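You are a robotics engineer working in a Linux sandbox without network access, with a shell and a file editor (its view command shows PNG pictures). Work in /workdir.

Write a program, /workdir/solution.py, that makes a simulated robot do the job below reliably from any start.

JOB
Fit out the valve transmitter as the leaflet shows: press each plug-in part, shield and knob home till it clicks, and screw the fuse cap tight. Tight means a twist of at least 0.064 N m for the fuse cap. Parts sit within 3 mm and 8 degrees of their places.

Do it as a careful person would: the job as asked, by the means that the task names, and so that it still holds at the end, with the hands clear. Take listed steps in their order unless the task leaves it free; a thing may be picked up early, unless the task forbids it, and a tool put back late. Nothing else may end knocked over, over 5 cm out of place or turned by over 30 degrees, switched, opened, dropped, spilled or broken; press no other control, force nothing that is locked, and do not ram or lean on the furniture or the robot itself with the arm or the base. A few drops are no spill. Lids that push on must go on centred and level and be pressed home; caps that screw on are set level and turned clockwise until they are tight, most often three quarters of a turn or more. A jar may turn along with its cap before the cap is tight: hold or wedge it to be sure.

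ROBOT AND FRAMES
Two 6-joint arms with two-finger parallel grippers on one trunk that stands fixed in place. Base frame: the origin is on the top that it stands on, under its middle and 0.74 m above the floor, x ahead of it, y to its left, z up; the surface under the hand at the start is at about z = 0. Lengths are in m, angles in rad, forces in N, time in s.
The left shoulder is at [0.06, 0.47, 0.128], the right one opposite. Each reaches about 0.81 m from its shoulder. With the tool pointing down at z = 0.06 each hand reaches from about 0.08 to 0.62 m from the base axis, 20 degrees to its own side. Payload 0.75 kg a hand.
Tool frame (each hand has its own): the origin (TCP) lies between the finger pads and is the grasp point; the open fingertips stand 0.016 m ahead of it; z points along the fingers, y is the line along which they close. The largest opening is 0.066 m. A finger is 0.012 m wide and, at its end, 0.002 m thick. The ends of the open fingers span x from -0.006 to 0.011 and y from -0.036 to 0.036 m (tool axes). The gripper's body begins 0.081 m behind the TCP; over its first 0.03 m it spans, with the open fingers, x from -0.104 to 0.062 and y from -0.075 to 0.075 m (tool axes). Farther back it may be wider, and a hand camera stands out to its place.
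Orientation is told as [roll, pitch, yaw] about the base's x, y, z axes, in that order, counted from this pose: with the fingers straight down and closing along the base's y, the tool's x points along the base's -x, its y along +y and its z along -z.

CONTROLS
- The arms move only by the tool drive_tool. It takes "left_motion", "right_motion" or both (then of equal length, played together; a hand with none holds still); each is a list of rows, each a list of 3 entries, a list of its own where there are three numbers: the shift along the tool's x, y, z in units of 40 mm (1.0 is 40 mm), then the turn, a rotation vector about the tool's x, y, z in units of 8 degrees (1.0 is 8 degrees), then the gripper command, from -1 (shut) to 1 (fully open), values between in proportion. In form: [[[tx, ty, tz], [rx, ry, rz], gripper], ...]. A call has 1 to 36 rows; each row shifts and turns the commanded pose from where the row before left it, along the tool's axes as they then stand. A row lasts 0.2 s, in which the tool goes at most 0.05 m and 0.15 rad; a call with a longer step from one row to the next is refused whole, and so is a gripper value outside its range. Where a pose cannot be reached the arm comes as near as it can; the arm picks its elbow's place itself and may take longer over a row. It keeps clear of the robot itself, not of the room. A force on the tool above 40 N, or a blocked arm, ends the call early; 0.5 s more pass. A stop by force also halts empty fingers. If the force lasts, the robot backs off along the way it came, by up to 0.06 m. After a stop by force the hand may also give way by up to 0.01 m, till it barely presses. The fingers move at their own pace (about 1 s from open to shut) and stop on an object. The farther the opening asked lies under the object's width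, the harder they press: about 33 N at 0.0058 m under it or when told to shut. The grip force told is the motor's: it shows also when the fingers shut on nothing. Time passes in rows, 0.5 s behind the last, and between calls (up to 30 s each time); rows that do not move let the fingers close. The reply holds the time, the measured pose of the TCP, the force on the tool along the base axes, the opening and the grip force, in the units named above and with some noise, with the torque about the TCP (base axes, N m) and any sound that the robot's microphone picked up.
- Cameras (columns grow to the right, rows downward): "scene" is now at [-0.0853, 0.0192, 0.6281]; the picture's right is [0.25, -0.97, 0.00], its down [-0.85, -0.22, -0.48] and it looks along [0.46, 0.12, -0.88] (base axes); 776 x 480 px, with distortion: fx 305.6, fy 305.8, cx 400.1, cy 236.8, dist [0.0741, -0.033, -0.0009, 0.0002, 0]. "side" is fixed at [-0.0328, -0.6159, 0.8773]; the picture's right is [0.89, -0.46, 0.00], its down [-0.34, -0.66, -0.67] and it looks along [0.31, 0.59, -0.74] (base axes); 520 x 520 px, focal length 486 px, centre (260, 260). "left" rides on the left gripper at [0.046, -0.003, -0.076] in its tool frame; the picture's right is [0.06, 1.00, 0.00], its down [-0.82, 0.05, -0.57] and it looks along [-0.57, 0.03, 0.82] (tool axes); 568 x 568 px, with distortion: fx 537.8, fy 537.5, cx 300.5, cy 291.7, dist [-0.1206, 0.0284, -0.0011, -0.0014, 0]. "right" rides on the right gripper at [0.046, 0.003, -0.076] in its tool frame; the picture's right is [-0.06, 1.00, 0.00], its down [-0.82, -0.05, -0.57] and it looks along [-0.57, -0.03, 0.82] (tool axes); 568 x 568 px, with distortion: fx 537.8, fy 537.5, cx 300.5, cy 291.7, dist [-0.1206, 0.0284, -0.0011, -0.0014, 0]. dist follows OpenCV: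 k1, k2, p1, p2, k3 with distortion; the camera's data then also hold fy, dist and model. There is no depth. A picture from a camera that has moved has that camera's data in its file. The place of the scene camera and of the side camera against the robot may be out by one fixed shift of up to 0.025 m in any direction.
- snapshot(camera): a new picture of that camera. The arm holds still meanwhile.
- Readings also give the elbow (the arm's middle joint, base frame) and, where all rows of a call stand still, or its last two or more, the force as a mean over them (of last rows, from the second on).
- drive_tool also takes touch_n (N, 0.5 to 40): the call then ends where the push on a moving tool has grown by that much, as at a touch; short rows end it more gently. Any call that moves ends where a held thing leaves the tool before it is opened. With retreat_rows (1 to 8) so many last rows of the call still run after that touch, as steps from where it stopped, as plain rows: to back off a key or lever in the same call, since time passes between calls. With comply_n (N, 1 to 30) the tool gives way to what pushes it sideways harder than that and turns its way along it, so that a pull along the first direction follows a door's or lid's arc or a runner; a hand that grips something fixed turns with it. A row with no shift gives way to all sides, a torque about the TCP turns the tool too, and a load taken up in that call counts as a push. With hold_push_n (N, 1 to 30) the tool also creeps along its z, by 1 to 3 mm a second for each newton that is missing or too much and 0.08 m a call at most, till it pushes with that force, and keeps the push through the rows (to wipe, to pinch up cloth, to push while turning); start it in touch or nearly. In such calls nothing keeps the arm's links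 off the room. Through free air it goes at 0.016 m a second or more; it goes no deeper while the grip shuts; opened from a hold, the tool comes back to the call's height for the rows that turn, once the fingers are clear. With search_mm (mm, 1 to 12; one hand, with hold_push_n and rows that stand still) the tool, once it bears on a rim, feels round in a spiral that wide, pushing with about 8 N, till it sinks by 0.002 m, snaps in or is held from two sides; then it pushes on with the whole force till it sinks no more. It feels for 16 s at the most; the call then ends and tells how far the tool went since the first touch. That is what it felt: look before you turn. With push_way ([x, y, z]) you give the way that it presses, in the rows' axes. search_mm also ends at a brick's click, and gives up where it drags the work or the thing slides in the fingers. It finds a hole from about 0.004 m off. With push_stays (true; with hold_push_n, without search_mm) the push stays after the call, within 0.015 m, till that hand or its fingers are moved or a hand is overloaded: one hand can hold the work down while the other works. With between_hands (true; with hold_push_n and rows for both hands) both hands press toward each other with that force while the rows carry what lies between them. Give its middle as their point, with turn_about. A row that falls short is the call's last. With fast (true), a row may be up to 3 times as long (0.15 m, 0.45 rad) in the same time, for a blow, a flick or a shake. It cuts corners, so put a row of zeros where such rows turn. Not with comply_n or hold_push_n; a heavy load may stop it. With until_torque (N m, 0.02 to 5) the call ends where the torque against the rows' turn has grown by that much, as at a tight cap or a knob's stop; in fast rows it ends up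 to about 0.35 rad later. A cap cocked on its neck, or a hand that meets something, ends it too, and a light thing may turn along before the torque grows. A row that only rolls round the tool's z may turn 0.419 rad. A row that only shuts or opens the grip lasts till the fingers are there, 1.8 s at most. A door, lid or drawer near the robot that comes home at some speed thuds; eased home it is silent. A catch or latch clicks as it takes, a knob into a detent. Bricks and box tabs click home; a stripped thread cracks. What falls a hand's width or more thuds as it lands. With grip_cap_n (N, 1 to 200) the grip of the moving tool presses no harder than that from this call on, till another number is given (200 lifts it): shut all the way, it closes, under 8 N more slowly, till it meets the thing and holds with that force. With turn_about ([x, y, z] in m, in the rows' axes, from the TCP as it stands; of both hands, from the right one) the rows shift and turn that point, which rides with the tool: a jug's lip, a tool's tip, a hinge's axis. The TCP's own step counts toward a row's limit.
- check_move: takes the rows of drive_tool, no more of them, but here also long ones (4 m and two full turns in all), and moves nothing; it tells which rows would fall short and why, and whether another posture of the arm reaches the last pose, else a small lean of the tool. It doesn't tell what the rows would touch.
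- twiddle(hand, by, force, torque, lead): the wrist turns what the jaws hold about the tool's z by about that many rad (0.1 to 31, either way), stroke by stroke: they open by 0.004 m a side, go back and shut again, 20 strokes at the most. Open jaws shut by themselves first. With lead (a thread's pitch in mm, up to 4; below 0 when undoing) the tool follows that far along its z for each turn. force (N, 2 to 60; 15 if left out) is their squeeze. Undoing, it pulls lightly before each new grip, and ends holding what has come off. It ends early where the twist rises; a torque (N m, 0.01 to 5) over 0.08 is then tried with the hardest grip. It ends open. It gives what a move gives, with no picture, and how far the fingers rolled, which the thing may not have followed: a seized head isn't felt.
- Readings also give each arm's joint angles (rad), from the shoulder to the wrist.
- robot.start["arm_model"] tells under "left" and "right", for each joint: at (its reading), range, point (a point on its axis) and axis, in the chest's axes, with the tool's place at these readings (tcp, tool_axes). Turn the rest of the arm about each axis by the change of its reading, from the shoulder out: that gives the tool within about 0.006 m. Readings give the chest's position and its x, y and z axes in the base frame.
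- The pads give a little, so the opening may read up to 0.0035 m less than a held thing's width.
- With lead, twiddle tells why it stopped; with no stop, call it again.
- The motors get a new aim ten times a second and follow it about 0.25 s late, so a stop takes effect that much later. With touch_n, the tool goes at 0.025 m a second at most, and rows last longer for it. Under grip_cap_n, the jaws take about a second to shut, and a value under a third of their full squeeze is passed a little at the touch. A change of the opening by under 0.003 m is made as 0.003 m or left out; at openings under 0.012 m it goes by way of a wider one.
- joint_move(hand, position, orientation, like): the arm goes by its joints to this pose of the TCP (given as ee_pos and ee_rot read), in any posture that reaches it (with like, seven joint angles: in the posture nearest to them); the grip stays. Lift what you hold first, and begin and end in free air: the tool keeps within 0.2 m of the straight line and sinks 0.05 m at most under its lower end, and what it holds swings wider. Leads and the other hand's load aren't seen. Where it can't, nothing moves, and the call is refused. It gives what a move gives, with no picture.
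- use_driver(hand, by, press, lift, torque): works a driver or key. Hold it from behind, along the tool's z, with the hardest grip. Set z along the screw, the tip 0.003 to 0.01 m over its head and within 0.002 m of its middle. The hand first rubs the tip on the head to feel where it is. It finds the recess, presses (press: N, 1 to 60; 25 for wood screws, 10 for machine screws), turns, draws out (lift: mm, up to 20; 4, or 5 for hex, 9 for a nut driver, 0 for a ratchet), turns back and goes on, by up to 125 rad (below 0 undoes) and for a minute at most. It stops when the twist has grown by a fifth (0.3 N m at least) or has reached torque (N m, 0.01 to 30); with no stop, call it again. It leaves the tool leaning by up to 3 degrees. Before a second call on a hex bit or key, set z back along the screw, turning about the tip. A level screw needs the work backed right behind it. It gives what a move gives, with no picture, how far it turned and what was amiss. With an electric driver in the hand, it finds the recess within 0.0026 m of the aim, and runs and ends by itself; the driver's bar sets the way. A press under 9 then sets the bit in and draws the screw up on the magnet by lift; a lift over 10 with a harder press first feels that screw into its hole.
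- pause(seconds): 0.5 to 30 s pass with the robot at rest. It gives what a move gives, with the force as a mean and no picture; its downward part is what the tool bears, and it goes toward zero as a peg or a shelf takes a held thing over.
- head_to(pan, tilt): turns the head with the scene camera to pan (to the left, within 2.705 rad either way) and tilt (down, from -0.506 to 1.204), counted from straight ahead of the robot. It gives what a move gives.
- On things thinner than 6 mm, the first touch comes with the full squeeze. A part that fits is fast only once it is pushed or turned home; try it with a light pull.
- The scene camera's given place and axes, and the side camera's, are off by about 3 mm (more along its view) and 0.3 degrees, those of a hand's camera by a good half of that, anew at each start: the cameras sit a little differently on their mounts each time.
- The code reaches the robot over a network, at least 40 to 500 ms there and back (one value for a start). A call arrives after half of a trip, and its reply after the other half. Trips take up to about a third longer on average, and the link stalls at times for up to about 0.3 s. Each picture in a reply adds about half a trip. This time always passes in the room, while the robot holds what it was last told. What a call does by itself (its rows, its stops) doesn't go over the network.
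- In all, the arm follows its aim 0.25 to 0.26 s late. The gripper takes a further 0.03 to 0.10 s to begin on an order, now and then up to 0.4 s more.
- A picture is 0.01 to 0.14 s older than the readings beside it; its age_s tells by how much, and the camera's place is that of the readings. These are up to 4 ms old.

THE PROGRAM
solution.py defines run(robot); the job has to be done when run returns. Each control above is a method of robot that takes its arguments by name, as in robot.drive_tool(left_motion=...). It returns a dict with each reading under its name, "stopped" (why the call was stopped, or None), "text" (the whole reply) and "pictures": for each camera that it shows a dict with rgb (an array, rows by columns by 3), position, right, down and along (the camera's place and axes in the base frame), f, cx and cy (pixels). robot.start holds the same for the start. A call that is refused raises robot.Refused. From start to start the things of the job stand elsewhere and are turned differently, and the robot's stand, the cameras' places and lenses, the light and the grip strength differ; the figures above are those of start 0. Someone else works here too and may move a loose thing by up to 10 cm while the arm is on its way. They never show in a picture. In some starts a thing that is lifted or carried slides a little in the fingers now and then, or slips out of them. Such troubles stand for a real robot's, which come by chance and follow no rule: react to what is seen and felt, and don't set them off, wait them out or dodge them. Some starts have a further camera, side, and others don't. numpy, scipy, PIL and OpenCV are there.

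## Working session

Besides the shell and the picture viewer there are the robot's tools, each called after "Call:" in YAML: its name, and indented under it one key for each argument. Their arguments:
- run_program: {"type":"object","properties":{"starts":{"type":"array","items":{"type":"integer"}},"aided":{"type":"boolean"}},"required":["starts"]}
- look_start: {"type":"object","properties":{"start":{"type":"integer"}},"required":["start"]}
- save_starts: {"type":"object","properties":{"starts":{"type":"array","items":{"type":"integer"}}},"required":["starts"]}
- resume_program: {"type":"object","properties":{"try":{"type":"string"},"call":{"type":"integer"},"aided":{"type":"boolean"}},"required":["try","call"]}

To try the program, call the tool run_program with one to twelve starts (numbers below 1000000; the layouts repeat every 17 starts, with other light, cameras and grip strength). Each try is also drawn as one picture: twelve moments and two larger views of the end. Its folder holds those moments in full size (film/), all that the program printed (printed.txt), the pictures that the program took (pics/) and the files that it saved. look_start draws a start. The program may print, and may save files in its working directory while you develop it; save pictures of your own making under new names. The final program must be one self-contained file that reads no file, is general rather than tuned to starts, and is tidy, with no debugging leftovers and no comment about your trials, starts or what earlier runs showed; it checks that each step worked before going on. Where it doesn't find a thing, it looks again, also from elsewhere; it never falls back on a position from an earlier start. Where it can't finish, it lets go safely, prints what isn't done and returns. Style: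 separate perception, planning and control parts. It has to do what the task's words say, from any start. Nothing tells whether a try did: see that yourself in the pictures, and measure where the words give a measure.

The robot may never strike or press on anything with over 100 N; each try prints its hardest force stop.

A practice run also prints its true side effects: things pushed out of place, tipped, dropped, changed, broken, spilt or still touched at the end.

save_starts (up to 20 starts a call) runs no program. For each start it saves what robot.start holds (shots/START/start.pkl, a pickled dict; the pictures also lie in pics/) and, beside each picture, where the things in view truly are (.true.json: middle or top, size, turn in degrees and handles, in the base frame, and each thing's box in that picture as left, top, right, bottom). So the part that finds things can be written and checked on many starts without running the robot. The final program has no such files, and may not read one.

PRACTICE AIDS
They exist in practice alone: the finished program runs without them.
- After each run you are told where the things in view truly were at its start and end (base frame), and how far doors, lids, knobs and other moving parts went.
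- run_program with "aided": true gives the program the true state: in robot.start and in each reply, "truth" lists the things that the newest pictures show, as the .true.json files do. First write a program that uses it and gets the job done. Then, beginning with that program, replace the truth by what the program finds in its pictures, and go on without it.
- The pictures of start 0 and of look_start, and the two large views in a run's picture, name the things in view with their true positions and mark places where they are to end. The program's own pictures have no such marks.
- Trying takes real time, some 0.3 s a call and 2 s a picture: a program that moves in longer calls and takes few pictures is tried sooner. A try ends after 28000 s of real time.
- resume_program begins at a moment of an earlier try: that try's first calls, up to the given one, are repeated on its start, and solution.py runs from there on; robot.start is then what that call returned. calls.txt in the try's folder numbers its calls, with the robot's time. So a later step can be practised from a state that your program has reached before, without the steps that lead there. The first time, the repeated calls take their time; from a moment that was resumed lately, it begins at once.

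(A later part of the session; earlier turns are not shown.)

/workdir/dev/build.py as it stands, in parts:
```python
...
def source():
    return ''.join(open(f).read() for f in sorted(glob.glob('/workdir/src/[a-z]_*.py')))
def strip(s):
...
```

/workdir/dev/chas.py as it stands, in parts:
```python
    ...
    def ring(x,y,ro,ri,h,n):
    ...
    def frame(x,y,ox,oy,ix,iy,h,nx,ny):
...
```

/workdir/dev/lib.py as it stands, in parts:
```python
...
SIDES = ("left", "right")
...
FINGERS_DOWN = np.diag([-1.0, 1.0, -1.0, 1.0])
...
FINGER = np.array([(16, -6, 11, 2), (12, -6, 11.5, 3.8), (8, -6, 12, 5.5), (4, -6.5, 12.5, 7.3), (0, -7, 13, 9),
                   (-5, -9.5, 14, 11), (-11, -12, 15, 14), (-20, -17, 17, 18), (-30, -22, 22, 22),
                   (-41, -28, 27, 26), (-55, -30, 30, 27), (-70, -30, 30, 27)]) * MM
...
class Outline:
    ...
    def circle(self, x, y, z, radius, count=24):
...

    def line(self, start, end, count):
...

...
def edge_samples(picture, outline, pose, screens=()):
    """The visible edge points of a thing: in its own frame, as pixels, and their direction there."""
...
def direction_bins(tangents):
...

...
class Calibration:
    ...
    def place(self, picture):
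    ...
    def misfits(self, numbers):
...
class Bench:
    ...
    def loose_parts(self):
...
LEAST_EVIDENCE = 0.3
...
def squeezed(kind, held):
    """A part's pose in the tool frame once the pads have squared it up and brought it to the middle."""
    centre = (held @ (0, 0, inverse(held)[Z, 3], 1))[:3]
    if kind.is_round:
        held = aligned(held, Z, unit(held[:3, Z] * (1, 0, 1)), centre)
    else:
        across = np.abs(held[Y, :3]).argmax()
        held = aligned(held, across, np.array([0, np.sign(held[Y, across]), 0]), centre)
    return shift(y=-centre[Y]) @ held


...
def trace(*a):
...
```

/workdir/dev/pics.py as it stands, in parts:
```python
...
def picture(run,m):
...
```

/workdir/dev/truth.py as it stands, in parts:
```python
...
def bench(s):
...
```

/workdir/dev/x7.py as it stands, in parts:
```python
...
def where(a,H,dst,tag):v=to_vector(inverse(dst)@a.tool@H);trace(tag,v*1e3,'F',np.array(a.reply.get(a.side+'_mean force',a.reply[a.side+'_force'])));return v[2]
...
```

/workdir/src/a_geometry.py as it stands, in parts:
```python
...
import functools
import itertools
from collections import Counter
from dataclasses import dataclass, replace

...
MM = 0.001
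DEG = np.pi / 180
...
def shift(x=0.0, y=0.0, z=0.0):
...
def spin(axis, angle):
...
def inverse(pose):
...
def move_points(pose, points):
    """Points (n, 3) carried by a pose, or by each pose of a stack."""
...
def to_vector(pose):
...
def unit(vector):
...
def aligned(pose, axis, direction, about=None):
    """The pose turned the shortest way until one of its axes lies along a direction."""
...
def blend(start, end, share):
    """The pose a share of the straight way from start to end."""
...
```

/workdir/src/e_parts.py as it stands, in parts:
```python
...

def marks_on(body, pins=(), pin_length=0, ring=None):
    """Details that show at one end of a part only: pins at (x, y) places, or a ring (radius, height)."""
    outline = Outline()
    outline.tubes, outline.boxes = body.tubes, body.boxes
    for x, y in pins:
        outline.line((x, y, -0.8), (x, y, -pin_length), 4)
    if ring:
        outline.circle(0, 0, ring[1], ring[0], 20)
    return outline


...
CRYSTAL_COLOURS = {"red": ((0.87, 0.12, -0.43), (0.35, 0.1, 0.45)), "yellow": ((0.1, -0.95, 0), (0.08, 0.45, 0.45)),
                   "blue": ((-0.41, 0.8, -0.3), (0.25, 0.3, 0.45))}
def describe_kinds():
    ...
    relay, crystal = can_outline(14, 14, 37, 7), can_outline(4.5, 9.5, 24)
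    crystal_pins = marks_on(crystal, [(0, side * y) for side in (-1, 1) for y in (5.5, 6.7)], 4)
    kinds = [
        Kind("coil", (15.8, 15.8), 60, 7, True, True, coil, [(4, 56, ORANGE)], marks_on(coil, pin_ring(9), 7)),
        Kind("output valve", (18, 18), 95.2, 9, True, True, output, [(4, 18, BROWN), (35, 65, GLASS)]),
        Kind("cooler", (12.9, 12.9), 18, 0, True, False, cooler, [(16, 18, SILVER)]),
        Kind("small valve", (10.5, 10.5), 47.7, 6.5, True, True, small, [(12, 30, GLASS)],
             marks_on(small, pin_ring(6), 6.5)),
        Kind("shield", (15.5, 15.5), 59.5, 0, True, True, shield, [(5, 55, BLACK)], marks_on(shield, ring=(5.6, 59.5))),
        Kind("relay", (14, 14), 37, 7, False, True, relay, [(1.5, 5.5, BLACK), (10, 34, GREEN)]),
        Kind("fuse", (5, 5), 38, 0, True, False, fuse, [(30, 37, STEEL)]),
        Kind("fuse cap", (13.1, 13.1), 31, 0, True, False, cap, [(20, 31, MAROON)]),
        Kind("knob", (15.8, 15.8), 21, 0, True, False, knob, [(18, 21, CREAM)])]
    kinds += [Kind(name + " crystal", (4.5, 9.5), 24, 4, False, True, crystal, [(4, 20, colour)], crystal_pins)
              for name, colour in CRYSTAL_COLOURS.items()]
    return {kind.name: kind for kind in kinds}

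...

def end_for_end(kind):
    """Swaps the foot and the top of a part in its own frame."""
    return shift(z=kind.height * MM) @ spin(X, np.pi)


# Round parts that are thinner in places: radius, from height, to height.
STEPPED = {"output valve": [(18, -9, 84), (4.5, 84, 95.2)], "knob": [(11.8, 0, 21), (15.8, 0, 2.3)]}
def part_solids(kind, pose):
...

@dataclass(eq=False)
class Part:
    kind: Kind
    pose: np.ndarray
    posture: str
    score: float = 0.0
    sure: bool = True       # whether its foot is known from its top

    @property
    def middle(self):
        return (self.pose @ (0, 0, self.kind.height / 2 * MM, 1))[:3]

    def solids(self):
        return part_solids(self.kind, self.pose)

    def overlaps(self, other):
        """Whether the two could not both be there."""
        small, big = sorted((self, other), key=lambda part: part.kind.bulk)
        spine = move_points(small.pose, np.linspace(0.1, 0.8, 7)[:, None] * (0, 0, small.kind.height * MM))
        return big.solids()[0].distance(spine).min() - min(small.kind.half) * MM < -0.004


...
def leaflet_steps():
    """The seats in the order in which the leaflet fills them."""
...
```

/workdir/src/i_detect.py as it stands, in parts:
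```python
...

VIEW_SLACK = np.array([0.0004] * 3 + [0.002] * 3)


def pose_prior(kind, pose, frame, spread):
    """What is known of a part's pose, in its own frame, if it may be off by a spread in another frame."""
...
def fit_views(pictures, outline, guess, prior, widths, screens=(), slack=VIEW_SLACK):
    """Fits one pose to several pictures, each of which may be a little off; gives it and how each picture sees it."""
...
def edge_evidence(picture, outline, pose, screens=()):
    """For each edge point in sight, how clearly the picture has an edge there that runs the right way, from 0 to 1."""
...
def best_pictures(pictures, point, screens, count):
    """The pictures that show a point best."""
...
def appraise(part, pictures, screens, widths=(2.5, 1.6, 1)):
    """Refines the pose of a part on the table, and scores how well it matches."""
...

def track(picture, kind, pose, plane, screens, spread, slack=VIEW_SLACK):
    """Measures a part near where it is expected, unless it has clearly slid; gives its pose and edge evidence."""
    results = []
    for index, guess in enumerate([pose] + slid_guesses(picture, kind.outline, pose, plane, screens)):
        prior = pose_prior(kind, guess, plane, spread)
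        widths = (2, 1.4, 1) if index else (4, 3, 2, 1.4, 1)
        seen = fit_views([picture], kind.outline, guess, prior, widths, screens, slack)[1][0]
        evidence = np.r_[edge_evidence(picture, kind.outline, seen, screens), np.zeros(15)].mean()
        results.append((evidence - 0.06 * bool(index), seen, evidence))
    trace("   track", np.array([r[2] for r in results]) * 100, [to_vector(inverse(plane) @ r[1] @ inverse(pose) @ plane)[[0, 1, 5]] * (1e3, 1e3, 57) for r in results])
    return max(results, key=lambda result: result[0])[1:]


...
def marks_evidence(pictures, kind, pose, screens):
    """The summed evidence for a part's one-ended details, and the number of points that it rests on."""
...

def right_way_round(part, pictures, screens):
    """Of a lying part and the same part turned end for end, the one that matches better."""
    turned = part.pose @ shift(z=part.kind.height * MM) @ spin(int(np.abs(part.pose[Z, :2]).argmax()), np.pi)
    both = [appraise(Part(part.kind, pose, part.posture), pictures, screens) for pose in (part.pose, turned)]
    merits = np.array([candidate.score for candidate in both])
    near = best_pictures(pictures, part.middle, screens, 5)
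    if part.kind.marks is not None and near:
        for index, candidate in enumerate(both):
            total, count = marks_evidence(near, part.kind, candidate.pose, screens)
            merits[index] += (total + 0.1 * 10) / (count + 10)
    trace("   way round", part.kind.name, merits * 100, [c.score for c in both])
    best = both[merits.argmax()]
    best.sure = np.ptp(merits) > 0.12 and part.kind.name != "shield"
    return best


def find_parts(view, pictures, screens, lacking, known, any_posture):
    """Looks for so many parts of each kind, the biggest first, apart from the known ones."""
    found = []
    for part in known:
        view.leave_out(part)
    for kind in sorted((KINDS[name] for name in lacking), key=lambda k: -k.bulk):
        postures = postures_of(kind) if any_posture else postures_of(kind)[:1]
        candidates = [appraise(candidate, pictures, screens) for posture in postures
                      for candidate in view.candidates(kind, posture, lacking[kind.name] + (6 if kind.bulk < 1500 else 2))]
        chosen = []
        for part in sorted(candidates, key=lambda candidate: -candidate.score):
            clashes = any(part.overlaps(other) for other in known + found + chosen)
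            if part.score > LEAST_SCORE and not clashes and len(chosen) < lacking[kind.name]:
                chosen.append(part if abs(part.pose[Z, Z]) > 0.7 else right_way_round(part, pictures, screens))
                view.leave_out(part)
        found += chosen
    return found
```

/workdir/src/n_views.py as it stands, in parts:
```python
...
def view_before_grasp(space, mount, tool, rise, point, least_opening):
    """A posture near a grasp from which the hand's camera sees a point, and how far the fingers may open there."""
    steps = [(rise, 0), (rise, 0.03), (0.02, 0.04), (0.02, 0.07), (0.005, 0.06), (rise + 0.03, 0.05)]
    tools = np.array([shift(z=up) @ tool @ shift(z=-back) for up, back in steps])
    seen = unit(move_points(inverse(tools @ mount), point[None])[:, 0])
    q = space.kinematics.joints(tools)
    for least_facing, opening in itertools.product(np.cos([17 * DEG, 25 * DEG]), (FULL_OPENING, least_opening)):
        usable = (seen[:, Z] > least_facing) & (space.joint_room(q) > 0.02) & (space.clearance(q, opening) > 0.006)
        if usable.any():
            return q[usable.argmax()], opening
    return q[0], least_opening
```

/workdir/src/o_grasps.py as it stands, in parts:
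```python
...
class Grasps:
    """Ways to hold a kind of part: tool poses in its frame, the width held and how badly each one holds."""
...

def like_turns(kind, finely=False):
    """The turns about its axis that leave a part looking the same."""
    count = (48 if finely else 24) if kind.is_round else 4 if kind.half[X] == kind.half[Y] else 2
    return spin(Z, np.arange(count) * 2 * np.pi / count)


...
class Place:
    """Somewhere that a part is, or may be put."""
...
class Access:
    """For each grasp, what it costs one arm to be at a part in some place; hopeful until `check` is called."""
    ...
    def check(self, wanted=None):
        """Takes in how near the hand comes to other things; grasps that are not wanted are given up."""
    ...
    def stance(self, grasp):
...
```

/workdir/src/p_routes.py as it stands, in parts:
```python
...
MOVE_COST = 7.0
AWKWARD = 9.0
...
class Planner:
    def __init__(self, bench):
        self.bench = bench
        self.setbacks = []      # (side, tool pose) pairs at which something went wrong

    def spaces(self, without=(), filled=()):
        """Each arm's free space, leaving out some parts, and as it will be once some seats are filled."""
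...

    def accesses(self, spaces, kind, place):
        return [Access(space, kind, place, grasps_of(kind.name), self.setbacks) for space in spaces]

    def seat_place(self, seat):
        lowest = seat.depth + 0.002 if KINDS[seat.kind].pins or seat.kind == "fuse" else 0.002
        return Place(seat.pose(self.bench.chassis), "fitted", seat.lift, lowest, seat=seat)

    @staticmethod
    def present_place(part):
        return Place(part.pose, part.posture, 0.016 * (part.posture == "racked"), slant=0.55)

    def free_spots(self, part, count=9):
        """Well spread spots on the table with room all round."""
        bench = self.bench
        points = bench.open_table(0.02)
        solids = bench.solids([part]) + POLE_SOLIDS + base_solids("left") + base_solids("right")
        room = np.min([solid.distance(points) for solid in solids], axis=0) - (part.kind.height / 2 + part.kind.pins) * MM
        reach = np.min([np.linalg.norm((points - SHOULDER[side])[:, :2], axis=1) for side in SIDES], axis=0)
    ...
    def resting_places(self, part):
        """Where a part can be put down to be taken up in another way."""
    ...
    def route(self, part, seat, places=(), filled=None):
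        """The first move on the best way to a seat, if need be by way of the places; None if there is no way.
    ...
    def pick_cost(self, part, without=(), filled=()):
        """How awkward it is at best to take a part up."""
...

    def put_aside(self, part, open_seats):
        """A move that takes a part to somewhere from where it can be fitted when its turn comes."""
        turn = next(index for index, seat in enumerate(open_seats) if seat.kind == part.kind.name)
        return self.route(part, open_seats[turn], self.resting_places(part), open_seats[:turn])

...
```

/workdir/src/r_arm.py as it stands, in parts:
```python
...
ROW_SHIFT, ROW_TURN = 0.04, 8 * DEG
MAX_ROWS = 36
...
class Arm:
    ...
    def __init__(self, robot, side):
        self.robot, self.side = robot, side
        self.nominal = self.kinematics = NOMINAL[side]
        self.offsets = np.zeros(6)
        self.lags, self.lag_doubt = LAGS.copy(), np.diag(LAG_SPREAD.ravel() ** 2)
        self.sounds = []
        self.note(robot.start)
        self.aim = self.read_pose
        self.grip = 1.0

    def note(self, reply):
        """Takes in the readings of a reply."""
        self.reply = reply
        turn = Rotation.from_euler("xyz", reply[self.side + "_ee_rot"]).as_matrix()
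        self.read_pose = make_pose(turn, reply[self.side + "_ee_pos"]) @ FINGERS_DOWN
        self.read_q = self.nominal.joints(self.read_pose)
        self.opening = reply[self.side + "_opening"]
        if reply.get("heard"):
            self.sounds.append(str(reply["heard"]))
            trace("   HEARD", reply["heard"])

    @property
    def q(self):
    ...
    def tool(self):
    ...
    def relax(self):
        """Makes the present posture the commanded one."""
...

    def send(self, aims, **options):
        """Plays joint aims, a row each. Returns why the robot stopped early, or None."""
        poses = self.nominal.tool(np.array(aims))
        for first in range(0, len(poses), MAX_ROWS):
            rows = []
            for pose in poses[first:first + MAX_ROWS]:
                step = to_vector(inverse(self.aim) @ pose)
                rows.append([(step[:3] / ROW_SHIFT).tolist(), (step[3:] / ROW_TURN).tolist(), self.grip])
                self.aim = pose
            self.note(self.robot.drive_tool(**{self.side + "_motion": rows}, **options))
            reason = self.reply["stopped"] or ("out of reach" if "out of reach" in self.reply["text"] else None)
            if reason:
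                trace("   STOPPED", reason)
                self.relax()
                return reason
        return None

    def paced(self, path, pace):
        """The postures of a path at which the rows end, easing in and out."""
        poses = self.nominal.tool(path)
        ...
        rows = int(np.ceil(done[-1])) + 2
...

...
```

```bash
cd /workdir && cp -r src tmp/src_v1 && cat > src/j_hold.py <<'E'


# ======================================================================
# Perception: how a part sits in the fingers
# ======================================================================

IN_HAND = (0.0012, 0.0012, 0.0005, 0.01, 0.01, 0.02)
HAND_SLACK = np.array([0.0001] * 3 + [0.0005] * 3)
SLIDES = np.stack(np.meshgrid(*[np.arange(-12, 12.1, 0.5) * MM] * 2), -1).reshape(-1, 2)
TWISTS = np.arange(-12, 12.1, 1.5) * DEG


def finger_plane(tool):
    """A frame between the pads, in whose x-y plane a held part can slide."""
    return tool @ shift(z=0.007) @ spin(X, np.pi / 2)


def squeezed(kind, held):
    """A part's pose in the tool frame once the pads have squared it up and brought it to the middle."""
    centre = (held @ (0, 0, inverse(held)[Z, 3], 1))[:3]
    if kind.is_round:
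        held = aligned(held, Z, unit(held[:3, Z] * (1, 0, 1)), centre)
    else:
        across = np.abs(held[Y, :3]).argmax()
        held = aligned(held, across, np.array([0, np.sign(held[Y, across]), 0]), centre)
    return shift(y=-centre[Y]) @ held


class FineEdges:
    """For eight directions, how far edges stand out from those round them, in the straightened picture at half size."""

    def __init__(self, picture):
        tones, blocked = (cv2.undistort(image, picture.lens, picture.distortion)
                          for image in (picture.tones, picture.blocked.astype(np.uint8)))
        tones = cv2.resize(tones, None, fx=0.5, fy=0.5, interpolation=cv2.INTER_AREA)
        gx, gy = cv2.Sobel(tones, -1, 1, 0) / 8, cv2.Sobel(tones, -1, 0, 1) / 8
        maps = []
        for angle in np.arange(8) * np.pi / 8:
            c, s = np.float32(np.cos(angle)), np.float32(np.sin(angle))
            ends = [(round(4 + way * c), round(4 + way * s)) for way in (-3, 3)]
            stroke = cv2.line(np.zeros((9, 9), np.float32), *ends, 1.0)
            across = np.linalg.norm(cv2.filter2D(c * gy - s * gx, -1, stroke / stroke.sum()), axis=2)
            edge = np.maximum(across - 1.2 * cv2.blur(np.linalg.norm(c * gx + s * gy, axis=2), (3, 3)), 0)
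            edge /= edge + 4
            maps.append(cv2.GaussianBlur(edge, (0, 0), 0.7) - cv2.GaussianBlur(edge, (0, 0), 3))
        self.maps = np.array(maps) * np.pad(blocked[6:-6:2, 6:-6:2] == 0, 3)
        self.focal, self.centre = picture.lens[0, 0] / 2, picture.lens[:2, 2] / 2 - 0.25

    def on_part(self, kind, view):
        """The clearest edges on a part at a pose in the camera's frame: points on it, directions and weights."""
        strengths = self.maps.max(0)
        rows, columns = np.nonzero(strengths > 0.08)
        rays = np.c_[(np.c_[columns, rows] - self.centre) / self.focal, np.ones(len(rows))]
        depth, nearest, least = (np.full(len(rays), 0.02) for _ in range(3))
        for _ in range(30):
            distance = np.min([solid.distance(rays * depth[:, None]) for solid in part_solids(kind, view)], axis=0)
            nearest, least = np.where(distance < least, depth, nearest), np.minimum(distance, least)
            depth = depth + np.clip(distance, 0, 0.02) / 1.2
        strengths, ways = strengths[rows, columns], self.maps.argmax(0)[rows, columns]
        kept = np.flatnonzero(least < 0.0007)
        kept = kept[np.argsort(-strengths[kept])]
        kept = kept[np.sort(np.unique(np.c_[rows, columns][kept] // 3, axis=0, return_index=True)[1])][:350]
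        weights = strengths[kept] / np.sqrt(np.bincount(ways[kept], strengths[kept], 8)[ways[kept]] + 1)
        return move_points(inverse(view), rays[kept] * nearest[kept, None]), ways[kept], weights / (weights.sum() + 0.5)

    def match(self, points, ways, weights):
        """How well each set of points (m, n, 3) in the camera's frame lies on edges that run the given ways."""
        cells = points[..., :2] * (np.float32(self.focal) / points[..., 2:]) + np.float32(self.centre + 0.5)
        cells = np.clip(cells, 0, self.maps.shape[1] - 1).astype(np.int32)
        return self.maps[ways, cells[..., 1], cells[..., 0]] @ weights


class Hold:
    """A part's pose in the tool frame, followed from picture to picture by the edges that it showed last."""

    def __init__(self, kind, picture, tool, guesses):
        self.kind = kind
        fits = [self.fit(picture, tool, tool @ squeezed(kind, guess)) for guess in guesses]
        self.adopt(picture, FineEdges(picture), tool, max(fits, key=lambda fit: fit[1])[0])

    def fit(self, picture, tool, guess):
        prior = pose_prior(self.kind, guess, finger_plane(tool), IN_HAND)
        pose = fit_views([picture], self.kind.outline, guess, prior, (2, 1.4, 1), (), HAND_SLACK)[1][0]
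        evidence = np.r_[edge_evidence(picture, self.kind.outline, pose), np.zeros(15)].mean()
        trace("   in hand", evidence, to_vector(inverse(guess) @ pose) * 1e3)
        return pose if evidence > LEAST_EVIDENCE else guess, evidence

    def adopt(self, picture, edges, tool, pose):
        self.pose = inverse(tool) @ pose
        points, _, tangents = edge_samples(picture, self.kind.outline, pose)
        outline = points, direction_bins(tangents), np.full(len(points), 1 / (len(points) + 15))
        seen = edges.on_part(self.kind, inverse(picture.pose) @ pose)
        self.points, self.ways, self.weights = (np.concatenate(pair) for pair in zip(outline, seen))

    def follow(self, picture, tool):
        """Takes in a new picture, in which the part may have slid or twisted."""
        edges, plane, into = FineEdges(picture), finger_plane(tool), inverse(picture.pose)
        twisted = plane @ spin(Z, TWISTS) @ inverse(plane) @ tool @ self.pose
        slides = np.float32(SLIDES @ (into @ plane)[:3, :2].T)[:, None]
        scores = np.array([edges.match(np.float32(points) + slides, self.ways, self.weights)
                           for points in move_points(into @ twisted, self.points)])
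        far = np.linalg.norm(SLIDES, axis=1) / MM
        doubts = 0.012 * np.abs(TWISTS[:, None]) / DEG + 0.1 * (1 - np.exp(-(far / 1.5) ** 2)) + 0.004 * far
        twist, slide = np.unravel_index((scores / max(scores.max(), 0.2) - doubts).argmax(), scores.shape)
        trace("   slide", TWISTS[twist] / DEG, SLIDES[slide] * 1e3, scores[twist, slide], scores[8, 1200], scores.max(), "down", -tool[2, [0, 2]])
        guess = shift(*plane[:3, :2] @ SLIDES[slide]) @ twisted[twist]
        self.adopt(picture, edges, tool, self.fit(picture, tool, guess)[0])
E
python - <<'E'
import re
def sub(f,a,b,c=1):
    s=open('/workdir/src/'+f).read();assert s.count(a)>=1,(f,a);open('/workdir/src/'+f,'w').write(s.replace(a,b) if c==0 else s.replace(a,b,c))
sub('a_geometry.py','import itertools\n','import itertools\nimport re\n')
sub('a_geometry.py','dataclass, replace','dataclass, field, replace')
# parts
sub('e_parts.py','''def marks_on(body, pins=(), pin_length=0, ring=None):
    """Details that show at one end of a part only: pins at (x, y) places, or a ring (radius, height)."""''','''def marks_on(body, pins=(), pin_length=0, rings=()):
    """Details that show at one end of a part only: pins at (x, y) places, and rings of (radius, height)."""''')
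sub('e_parts.py','''    if ring:
        outline.circle(0, 0, ring[1], ring[0], 20)''','''    for radius, height in rings:
        outline.circle(0, 0, height, radius, 20)''')
sub('e_parts.py','marks_on(shield, ring=(5.6, 59.5))','marks_on(shield, rings=[(5.6, 59.5)])')
sub('e_parts.py','''def end_for_end(kind):
    """Swaps the foot and the top of a part in its own frame."""
    return shift(z=kind.height * MM) @ spin(X, np.pi)


''','')
sub('e_parts.py','''    sure: bool = True       # whether its foot is known from its top
''','''    sure: bool = True       # whether its foot is known from its top
    seat: "Seat" = None     # where it stands on the chassis, if it does
    misfits: Counter = field(default_factory=Counter)       # how often each seat has failed to take it
''')
sub('e_parts.py','''

@dataclass(eq=False)
class Seat:''','''# Where the fingertips press on each kind from above: the height, and the opening between them.
PRESSES = {"coil": (60, 12), "output valve": (85, 14), "cooler": (18, 12), "small valve": (45, 9), "shield": (59.5, 18),
           "relay": (37, 12), "knob": (21, 12)} | {name + " crystal": (24, 0) for name in CRYSTAL_COLOURS}
# Kinds whose members look alike, though each may latch on one of their seats only.
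PAIRED = ("shield", "knob")


@dataclass(eq=False)
class Seat:''')
# detection
sub('i_detect.py','VIEW_SLACK = np.array([0.0004] * 3 + [0.002] * 3)\n','VIEW_SLACK = np.array([0.0004] * 3 + [0.002] * 3)\nLEAST_EVIDENCE = 0.3\n')
sub('i_detect.py','screens, spread, slack=VIEW_SLACK):\n    """Measures','screens, spread):\n    """Measures')
sub('i_detect.py','guess, prior, widths, screens, slack)[1][0]','guess, prior, widths, screens)[1][0]')
s=open('/workdir/src/i_detect.py').read()
i=s.index('def right_way_round');j=s.index('def find_parts')
s=s[:i]+'''def way_round_merit(part, pictures, screens):
    """A part's score, raised by the one-ended details that are seen and lowered by those that should be but are not."""
    near = best_pictures(pictures, part.middle, screens, 5)
    if part.kind.marks is None or not near:
        return part.score
    total, count = marks_evidence(near, part.kind, part.pose, screens)
    return part.score + (total - 0.14 * count) / (count + 10)


def turned_round(part):
    """The part end for end, about the middle of its body and, if it lies, about that of its whole length."""
    kind, upright = part.kind, abs(part.pose[Z, Z]) > 0.7
    posture = {"standing": "upside down", "upside down": "standing"}.get(part.posture, part.posture)
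    turn = spin(X if upright else int(np.abs(part.pose[Z, :2]).argmax()), np.pi)
    return [Part(kind, part.pose @ shift(z=length * MM) @ turn, posture)
            for length in {kind.height, kind.height - kind.pins * (not upright)}]


def right_way_round(part, pictures, screens):
    """Of a part and the same part turned end for end, the one that matches better, and by how much."""
    given = appraise(Part(part.kind, part.pose, part.posture), pictures, screens)
    turned = max((appraise(other, pictures, screens) for other in turned_round(part)), key=lambda other: other.score)
    lead = way_round_merit(given, pictures, screens) - way_round_merit(turned, pictures, screens)
    trace("   way round", part.kind.name, lead, given.score, turned.score)
    return given if lead > 0 else turned, lead


'''+s[j:]
s=s.replace('''                chosen.append(part if abs(part.pose[Z, Z]) > 0.7 else right_way_round(part, pictures, screens))
''','''                if part.posture != "standing" or kind.lies:
                    part, lead = right_way_round(part, pictures, screens)
                    part.sure = abs(lead) > 0.2 and kind.name != "shield"
                chosen.append(part)
''')
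open('/workdir/src/i_detect.py','w').write(s)
# views
sub('n_views.py','''"""A posture near a grasp from which the hand's camera sees a point, and how far the fingers may open there."""''','''"""A posture near a grasp from which the hand's camera sees a point, and the opening to have there; or None."""''')
sub('n_views.py','    return q[0], least_opening\n','    return None\n')
# grasps
sub('o_grasps.py','''def like_turns(''','''def presses_of(kind):
    """Ways to set the fingertips on top of a part."""
    height, opening = PRESSES[kind.name]
    tilts = np.arange(-50, 51, 10) * DEG
    poses = spin(Y, tilts) @ FINGERS_DOWN
    tips = np.array([(0, 0, FINGER[0, 0]), (FINGER[0, 2], 0, FINGER[0, 0])])
    touching = np.where(tilts[:, None] == 0, tips.mean(0), tips[move_points(poses, tips)[..., Z].argmin(1)])
    costs = 2 * tilts ** 2
    return Grasps(shift(z=height * MM) @ poses @ shift(*-touching.T), np.full(len(tilts), opening * MM), costs, costs)


def like_turns(''')
# routes
sub('p_routes.py','''        self.bench = bench
        self.setbacks''','''        self.bench = bench
        self.open_seats = leaflet_steps()
        self.setbacks''')
sub('p_routes.py','''    @staticmethod
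    def present_place(part):
        return''','''    def present_place(self, part):
        if part.seat:
            return self.seat_place(part.seat)
        return''')
s=open('/workdir/src/p_routes.py').read()
i=s.index('    def put_aside')
s=s[:i]+'''    def pressing(self, part):
        """The side and the tool pose for pressing on top of a part; None if neither arm gets there."""
        presses = presses_of(part.kind)
        accesses = [Access(space, part.kind, Place(part.pose, part.posture), presses) for space in self.spaces([part])]
        for access in accesses:
            access.check()
        costs = np.array([access.costs + presses.costs for access in accesses])
        arm, press = np.unravel_index(costs.argmin(), costs.shape)
        if not np.isfinite(costs.min()):
            return None
        return SIDES[arm], accesses[arm].stance(press).pose @ presses.poses[press]

    def seats_for(self, part):
        """The open seats at which a part is to be tried next."""
        seats = [seat for seat in self.open_seats if seat.kind == part.kind.name]
        if part.kind.name not in PAIRED:
            return seats[:1]
        return [seat for seat in seats if part.misfits[seat] == min(part.misfits[other] for other in seats)]

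    def put_aside(self, part):
        """A move that takes a part to somewhere from where it can be fitted when its turn comes."""
        turn = [seat.kind for seat in self.open_seats].index(part.kind.name)
        return self.route(part, self.open_seats[turn], self.resting_places(part), self.open_seats[:turn])

    def make_room(self, part):
        """A move that takes away a neighbour which keeps the hand from a part."""
        others = [other for other in self.bench.loose_parts() if other is not part]
        others.sort(key=lambda other: other.solids()[0].distance(part.middle))
        for count in range(1, 4):
            if self.pick_cost(part, others[:count]) < 2 * AWKWARD:
                return next(filter(None, map(self.put_aside, others[:count][::-1])), None)
        return None

    def rescue(self, move):
        """A move that takes a part away before the given move would shut it in."""
        for part in self.bench.loose_parts():
            if part is not move.part and np.linalg.norm((part.middle - move.end.pose[:3, 3])[:2]) < 0.2:
                later = self.pick_cost(part, [move.part], [move.place.seat])
                if later > AWKWARD and self.pick_cost(part) < later - 3:
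                    rescue = self.put_aside(part)
                    if rescue:
                        return rescue
        return None

    def next_move(self):
        """The next move towards the leaflet's first open step; None if there is none."""
        for part in self.bench.loose_parts():
            if part.seat:
                return self.put_aside(part)
        parts = [part for part in self.bench.loose_parts() if part.kind.name == self.open_seats[0].kind]
        pairs = [(part, self.seats_for(part)[0]) for part in parts]
        moves = [self.route(part, seat) for part, seat in pairs]
        if min((move.cost for move in moves if move), default=np.inf) > 2 * MOVE_COST + AWKWARD:
            moves = [self.route(part, seat, self.resting_places(part)) for part, seat in pairs]
        move = min(filter(None, moves), key=lambda candidate: candidate.cost, default=None)
        if move is None:
            return next(filter(None, map(self.make_room, parts)), None)
        return move.place.seat and self.rescue(move) or move
'''
open('/workdir/src/p_routes.py','w').write(s)
# arm
sub('r_arm.py','        self.sounds = []\n','        self.clicks = 0         # latches heard to take, less those heard to let go\n')
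sub('r_arm.py','''        if reply.get("heard"):
            self.sounds.append(str(reply["heard"]))
            trace("   HEARD", reply["heard"])
''','''        sounds = re.findall(r"\\w+", str(reply.get("heard") or ""))
        self.clicks += sounds.count("snap") - sounds.count("pop")
        trace("HEARD", sounds)
''')
s=open('/workdir/src/r_arm.py').read()
i=s.index('    def send(');j=s.index('    def paced(')
s=s[:i]+'''    def send(self, aims):
        """Plays joint aims, a row each unless the step is too long. Returns why the robot stopped early, or None."""
        poses, rows = [self.aim], []
        for pose in self.nominal.tool(np.array(aims)):
            start, whole = poses[-1], to_vector(inverse(poses[-1]) @ pose)
            count = int(max(np.linalg.norm(whole[:3]) / 0.048, np.linalg.norm(whole[3:]) / 0.146)) + 1
            poses += [blend(start, pose, (k + 1) / count) for k in range(count)]
        for before, after in zip(poses, poses[1:]):
            step = to_vector(inverse(before) @ after)
            rows.append([(step[:3] / ROW_SHIFT).tolist(), (step[3:] / ROW_TURN).tolist(), self.grip])
        for first in range(0, len(rows), MAX_ROWS):
            try:
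                self.note(self.robot.drive_tool(**{self.side + "_motion": rows[first:first + MAX_ROWS]}))
                reason = self.reply["stopped"] or ("out of reach" if "out of reach" in self.reply["text"] else None)
            except self.robot.Refused as refusal:
                reason = str(refusal)
            if reason:
                trace("   STOPPED", reason)
                self.relax()
                return reason
            self.aim = poses[min(first + MAX_ROWS, len(rows))]
        return None

'''+s[j:]
open('/workdir/src/r_arm.py','w').write(s)
E
grep -n "HEARD" -B1 -A1 runs/024_start7/out.txt | head -8 | cut -c1-120; grep -h "STOPPED\|relax refused" runs/02[3-6]*/out.txt | cut -c1-110 | sort | uniq -c
```

```text
96-   sink 12 [ 0.9  0.1  0.8 -0.7 -6.5  5.3] [ 5.2 -4.9 14.2]
97:   HEARD snap
98-   sink 15 [ 0.6  0.2  0.   3.6 -5.9  6.9] [ 8.3 -8.7 16.9]
--
125-   sink 15 [-0.4  0.   0.8 -2.4  7.5 -3.5] [ 2.7  2.4 17. ]
126:   HEARD snap
127-   sink 18 [-0.2 -0.1  0.4 -2.4  5.5 -4.5] [ 7.1  8.3 14.4]
--
      7    STOPPED stopped in row 3 (right hand): the force on the tool passed its limit at 40 N (the readings are fro
      3    STOPPED stopped in row 3 (right hand): the force on the tool passed its limit at 41 N (the readings are fro
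      1    STOPPED stopped in row 3 (right hand): the held thing left the tool; the commanded pose is now the measured
      1    STOPPED stopped in row 7 (left hand): the held thing left the tool; the commanded pose is now the measured 
      1    STOPPED stopped in row 9 (left hand): the held thing left the tool; the commanded pose is now the measured 
```

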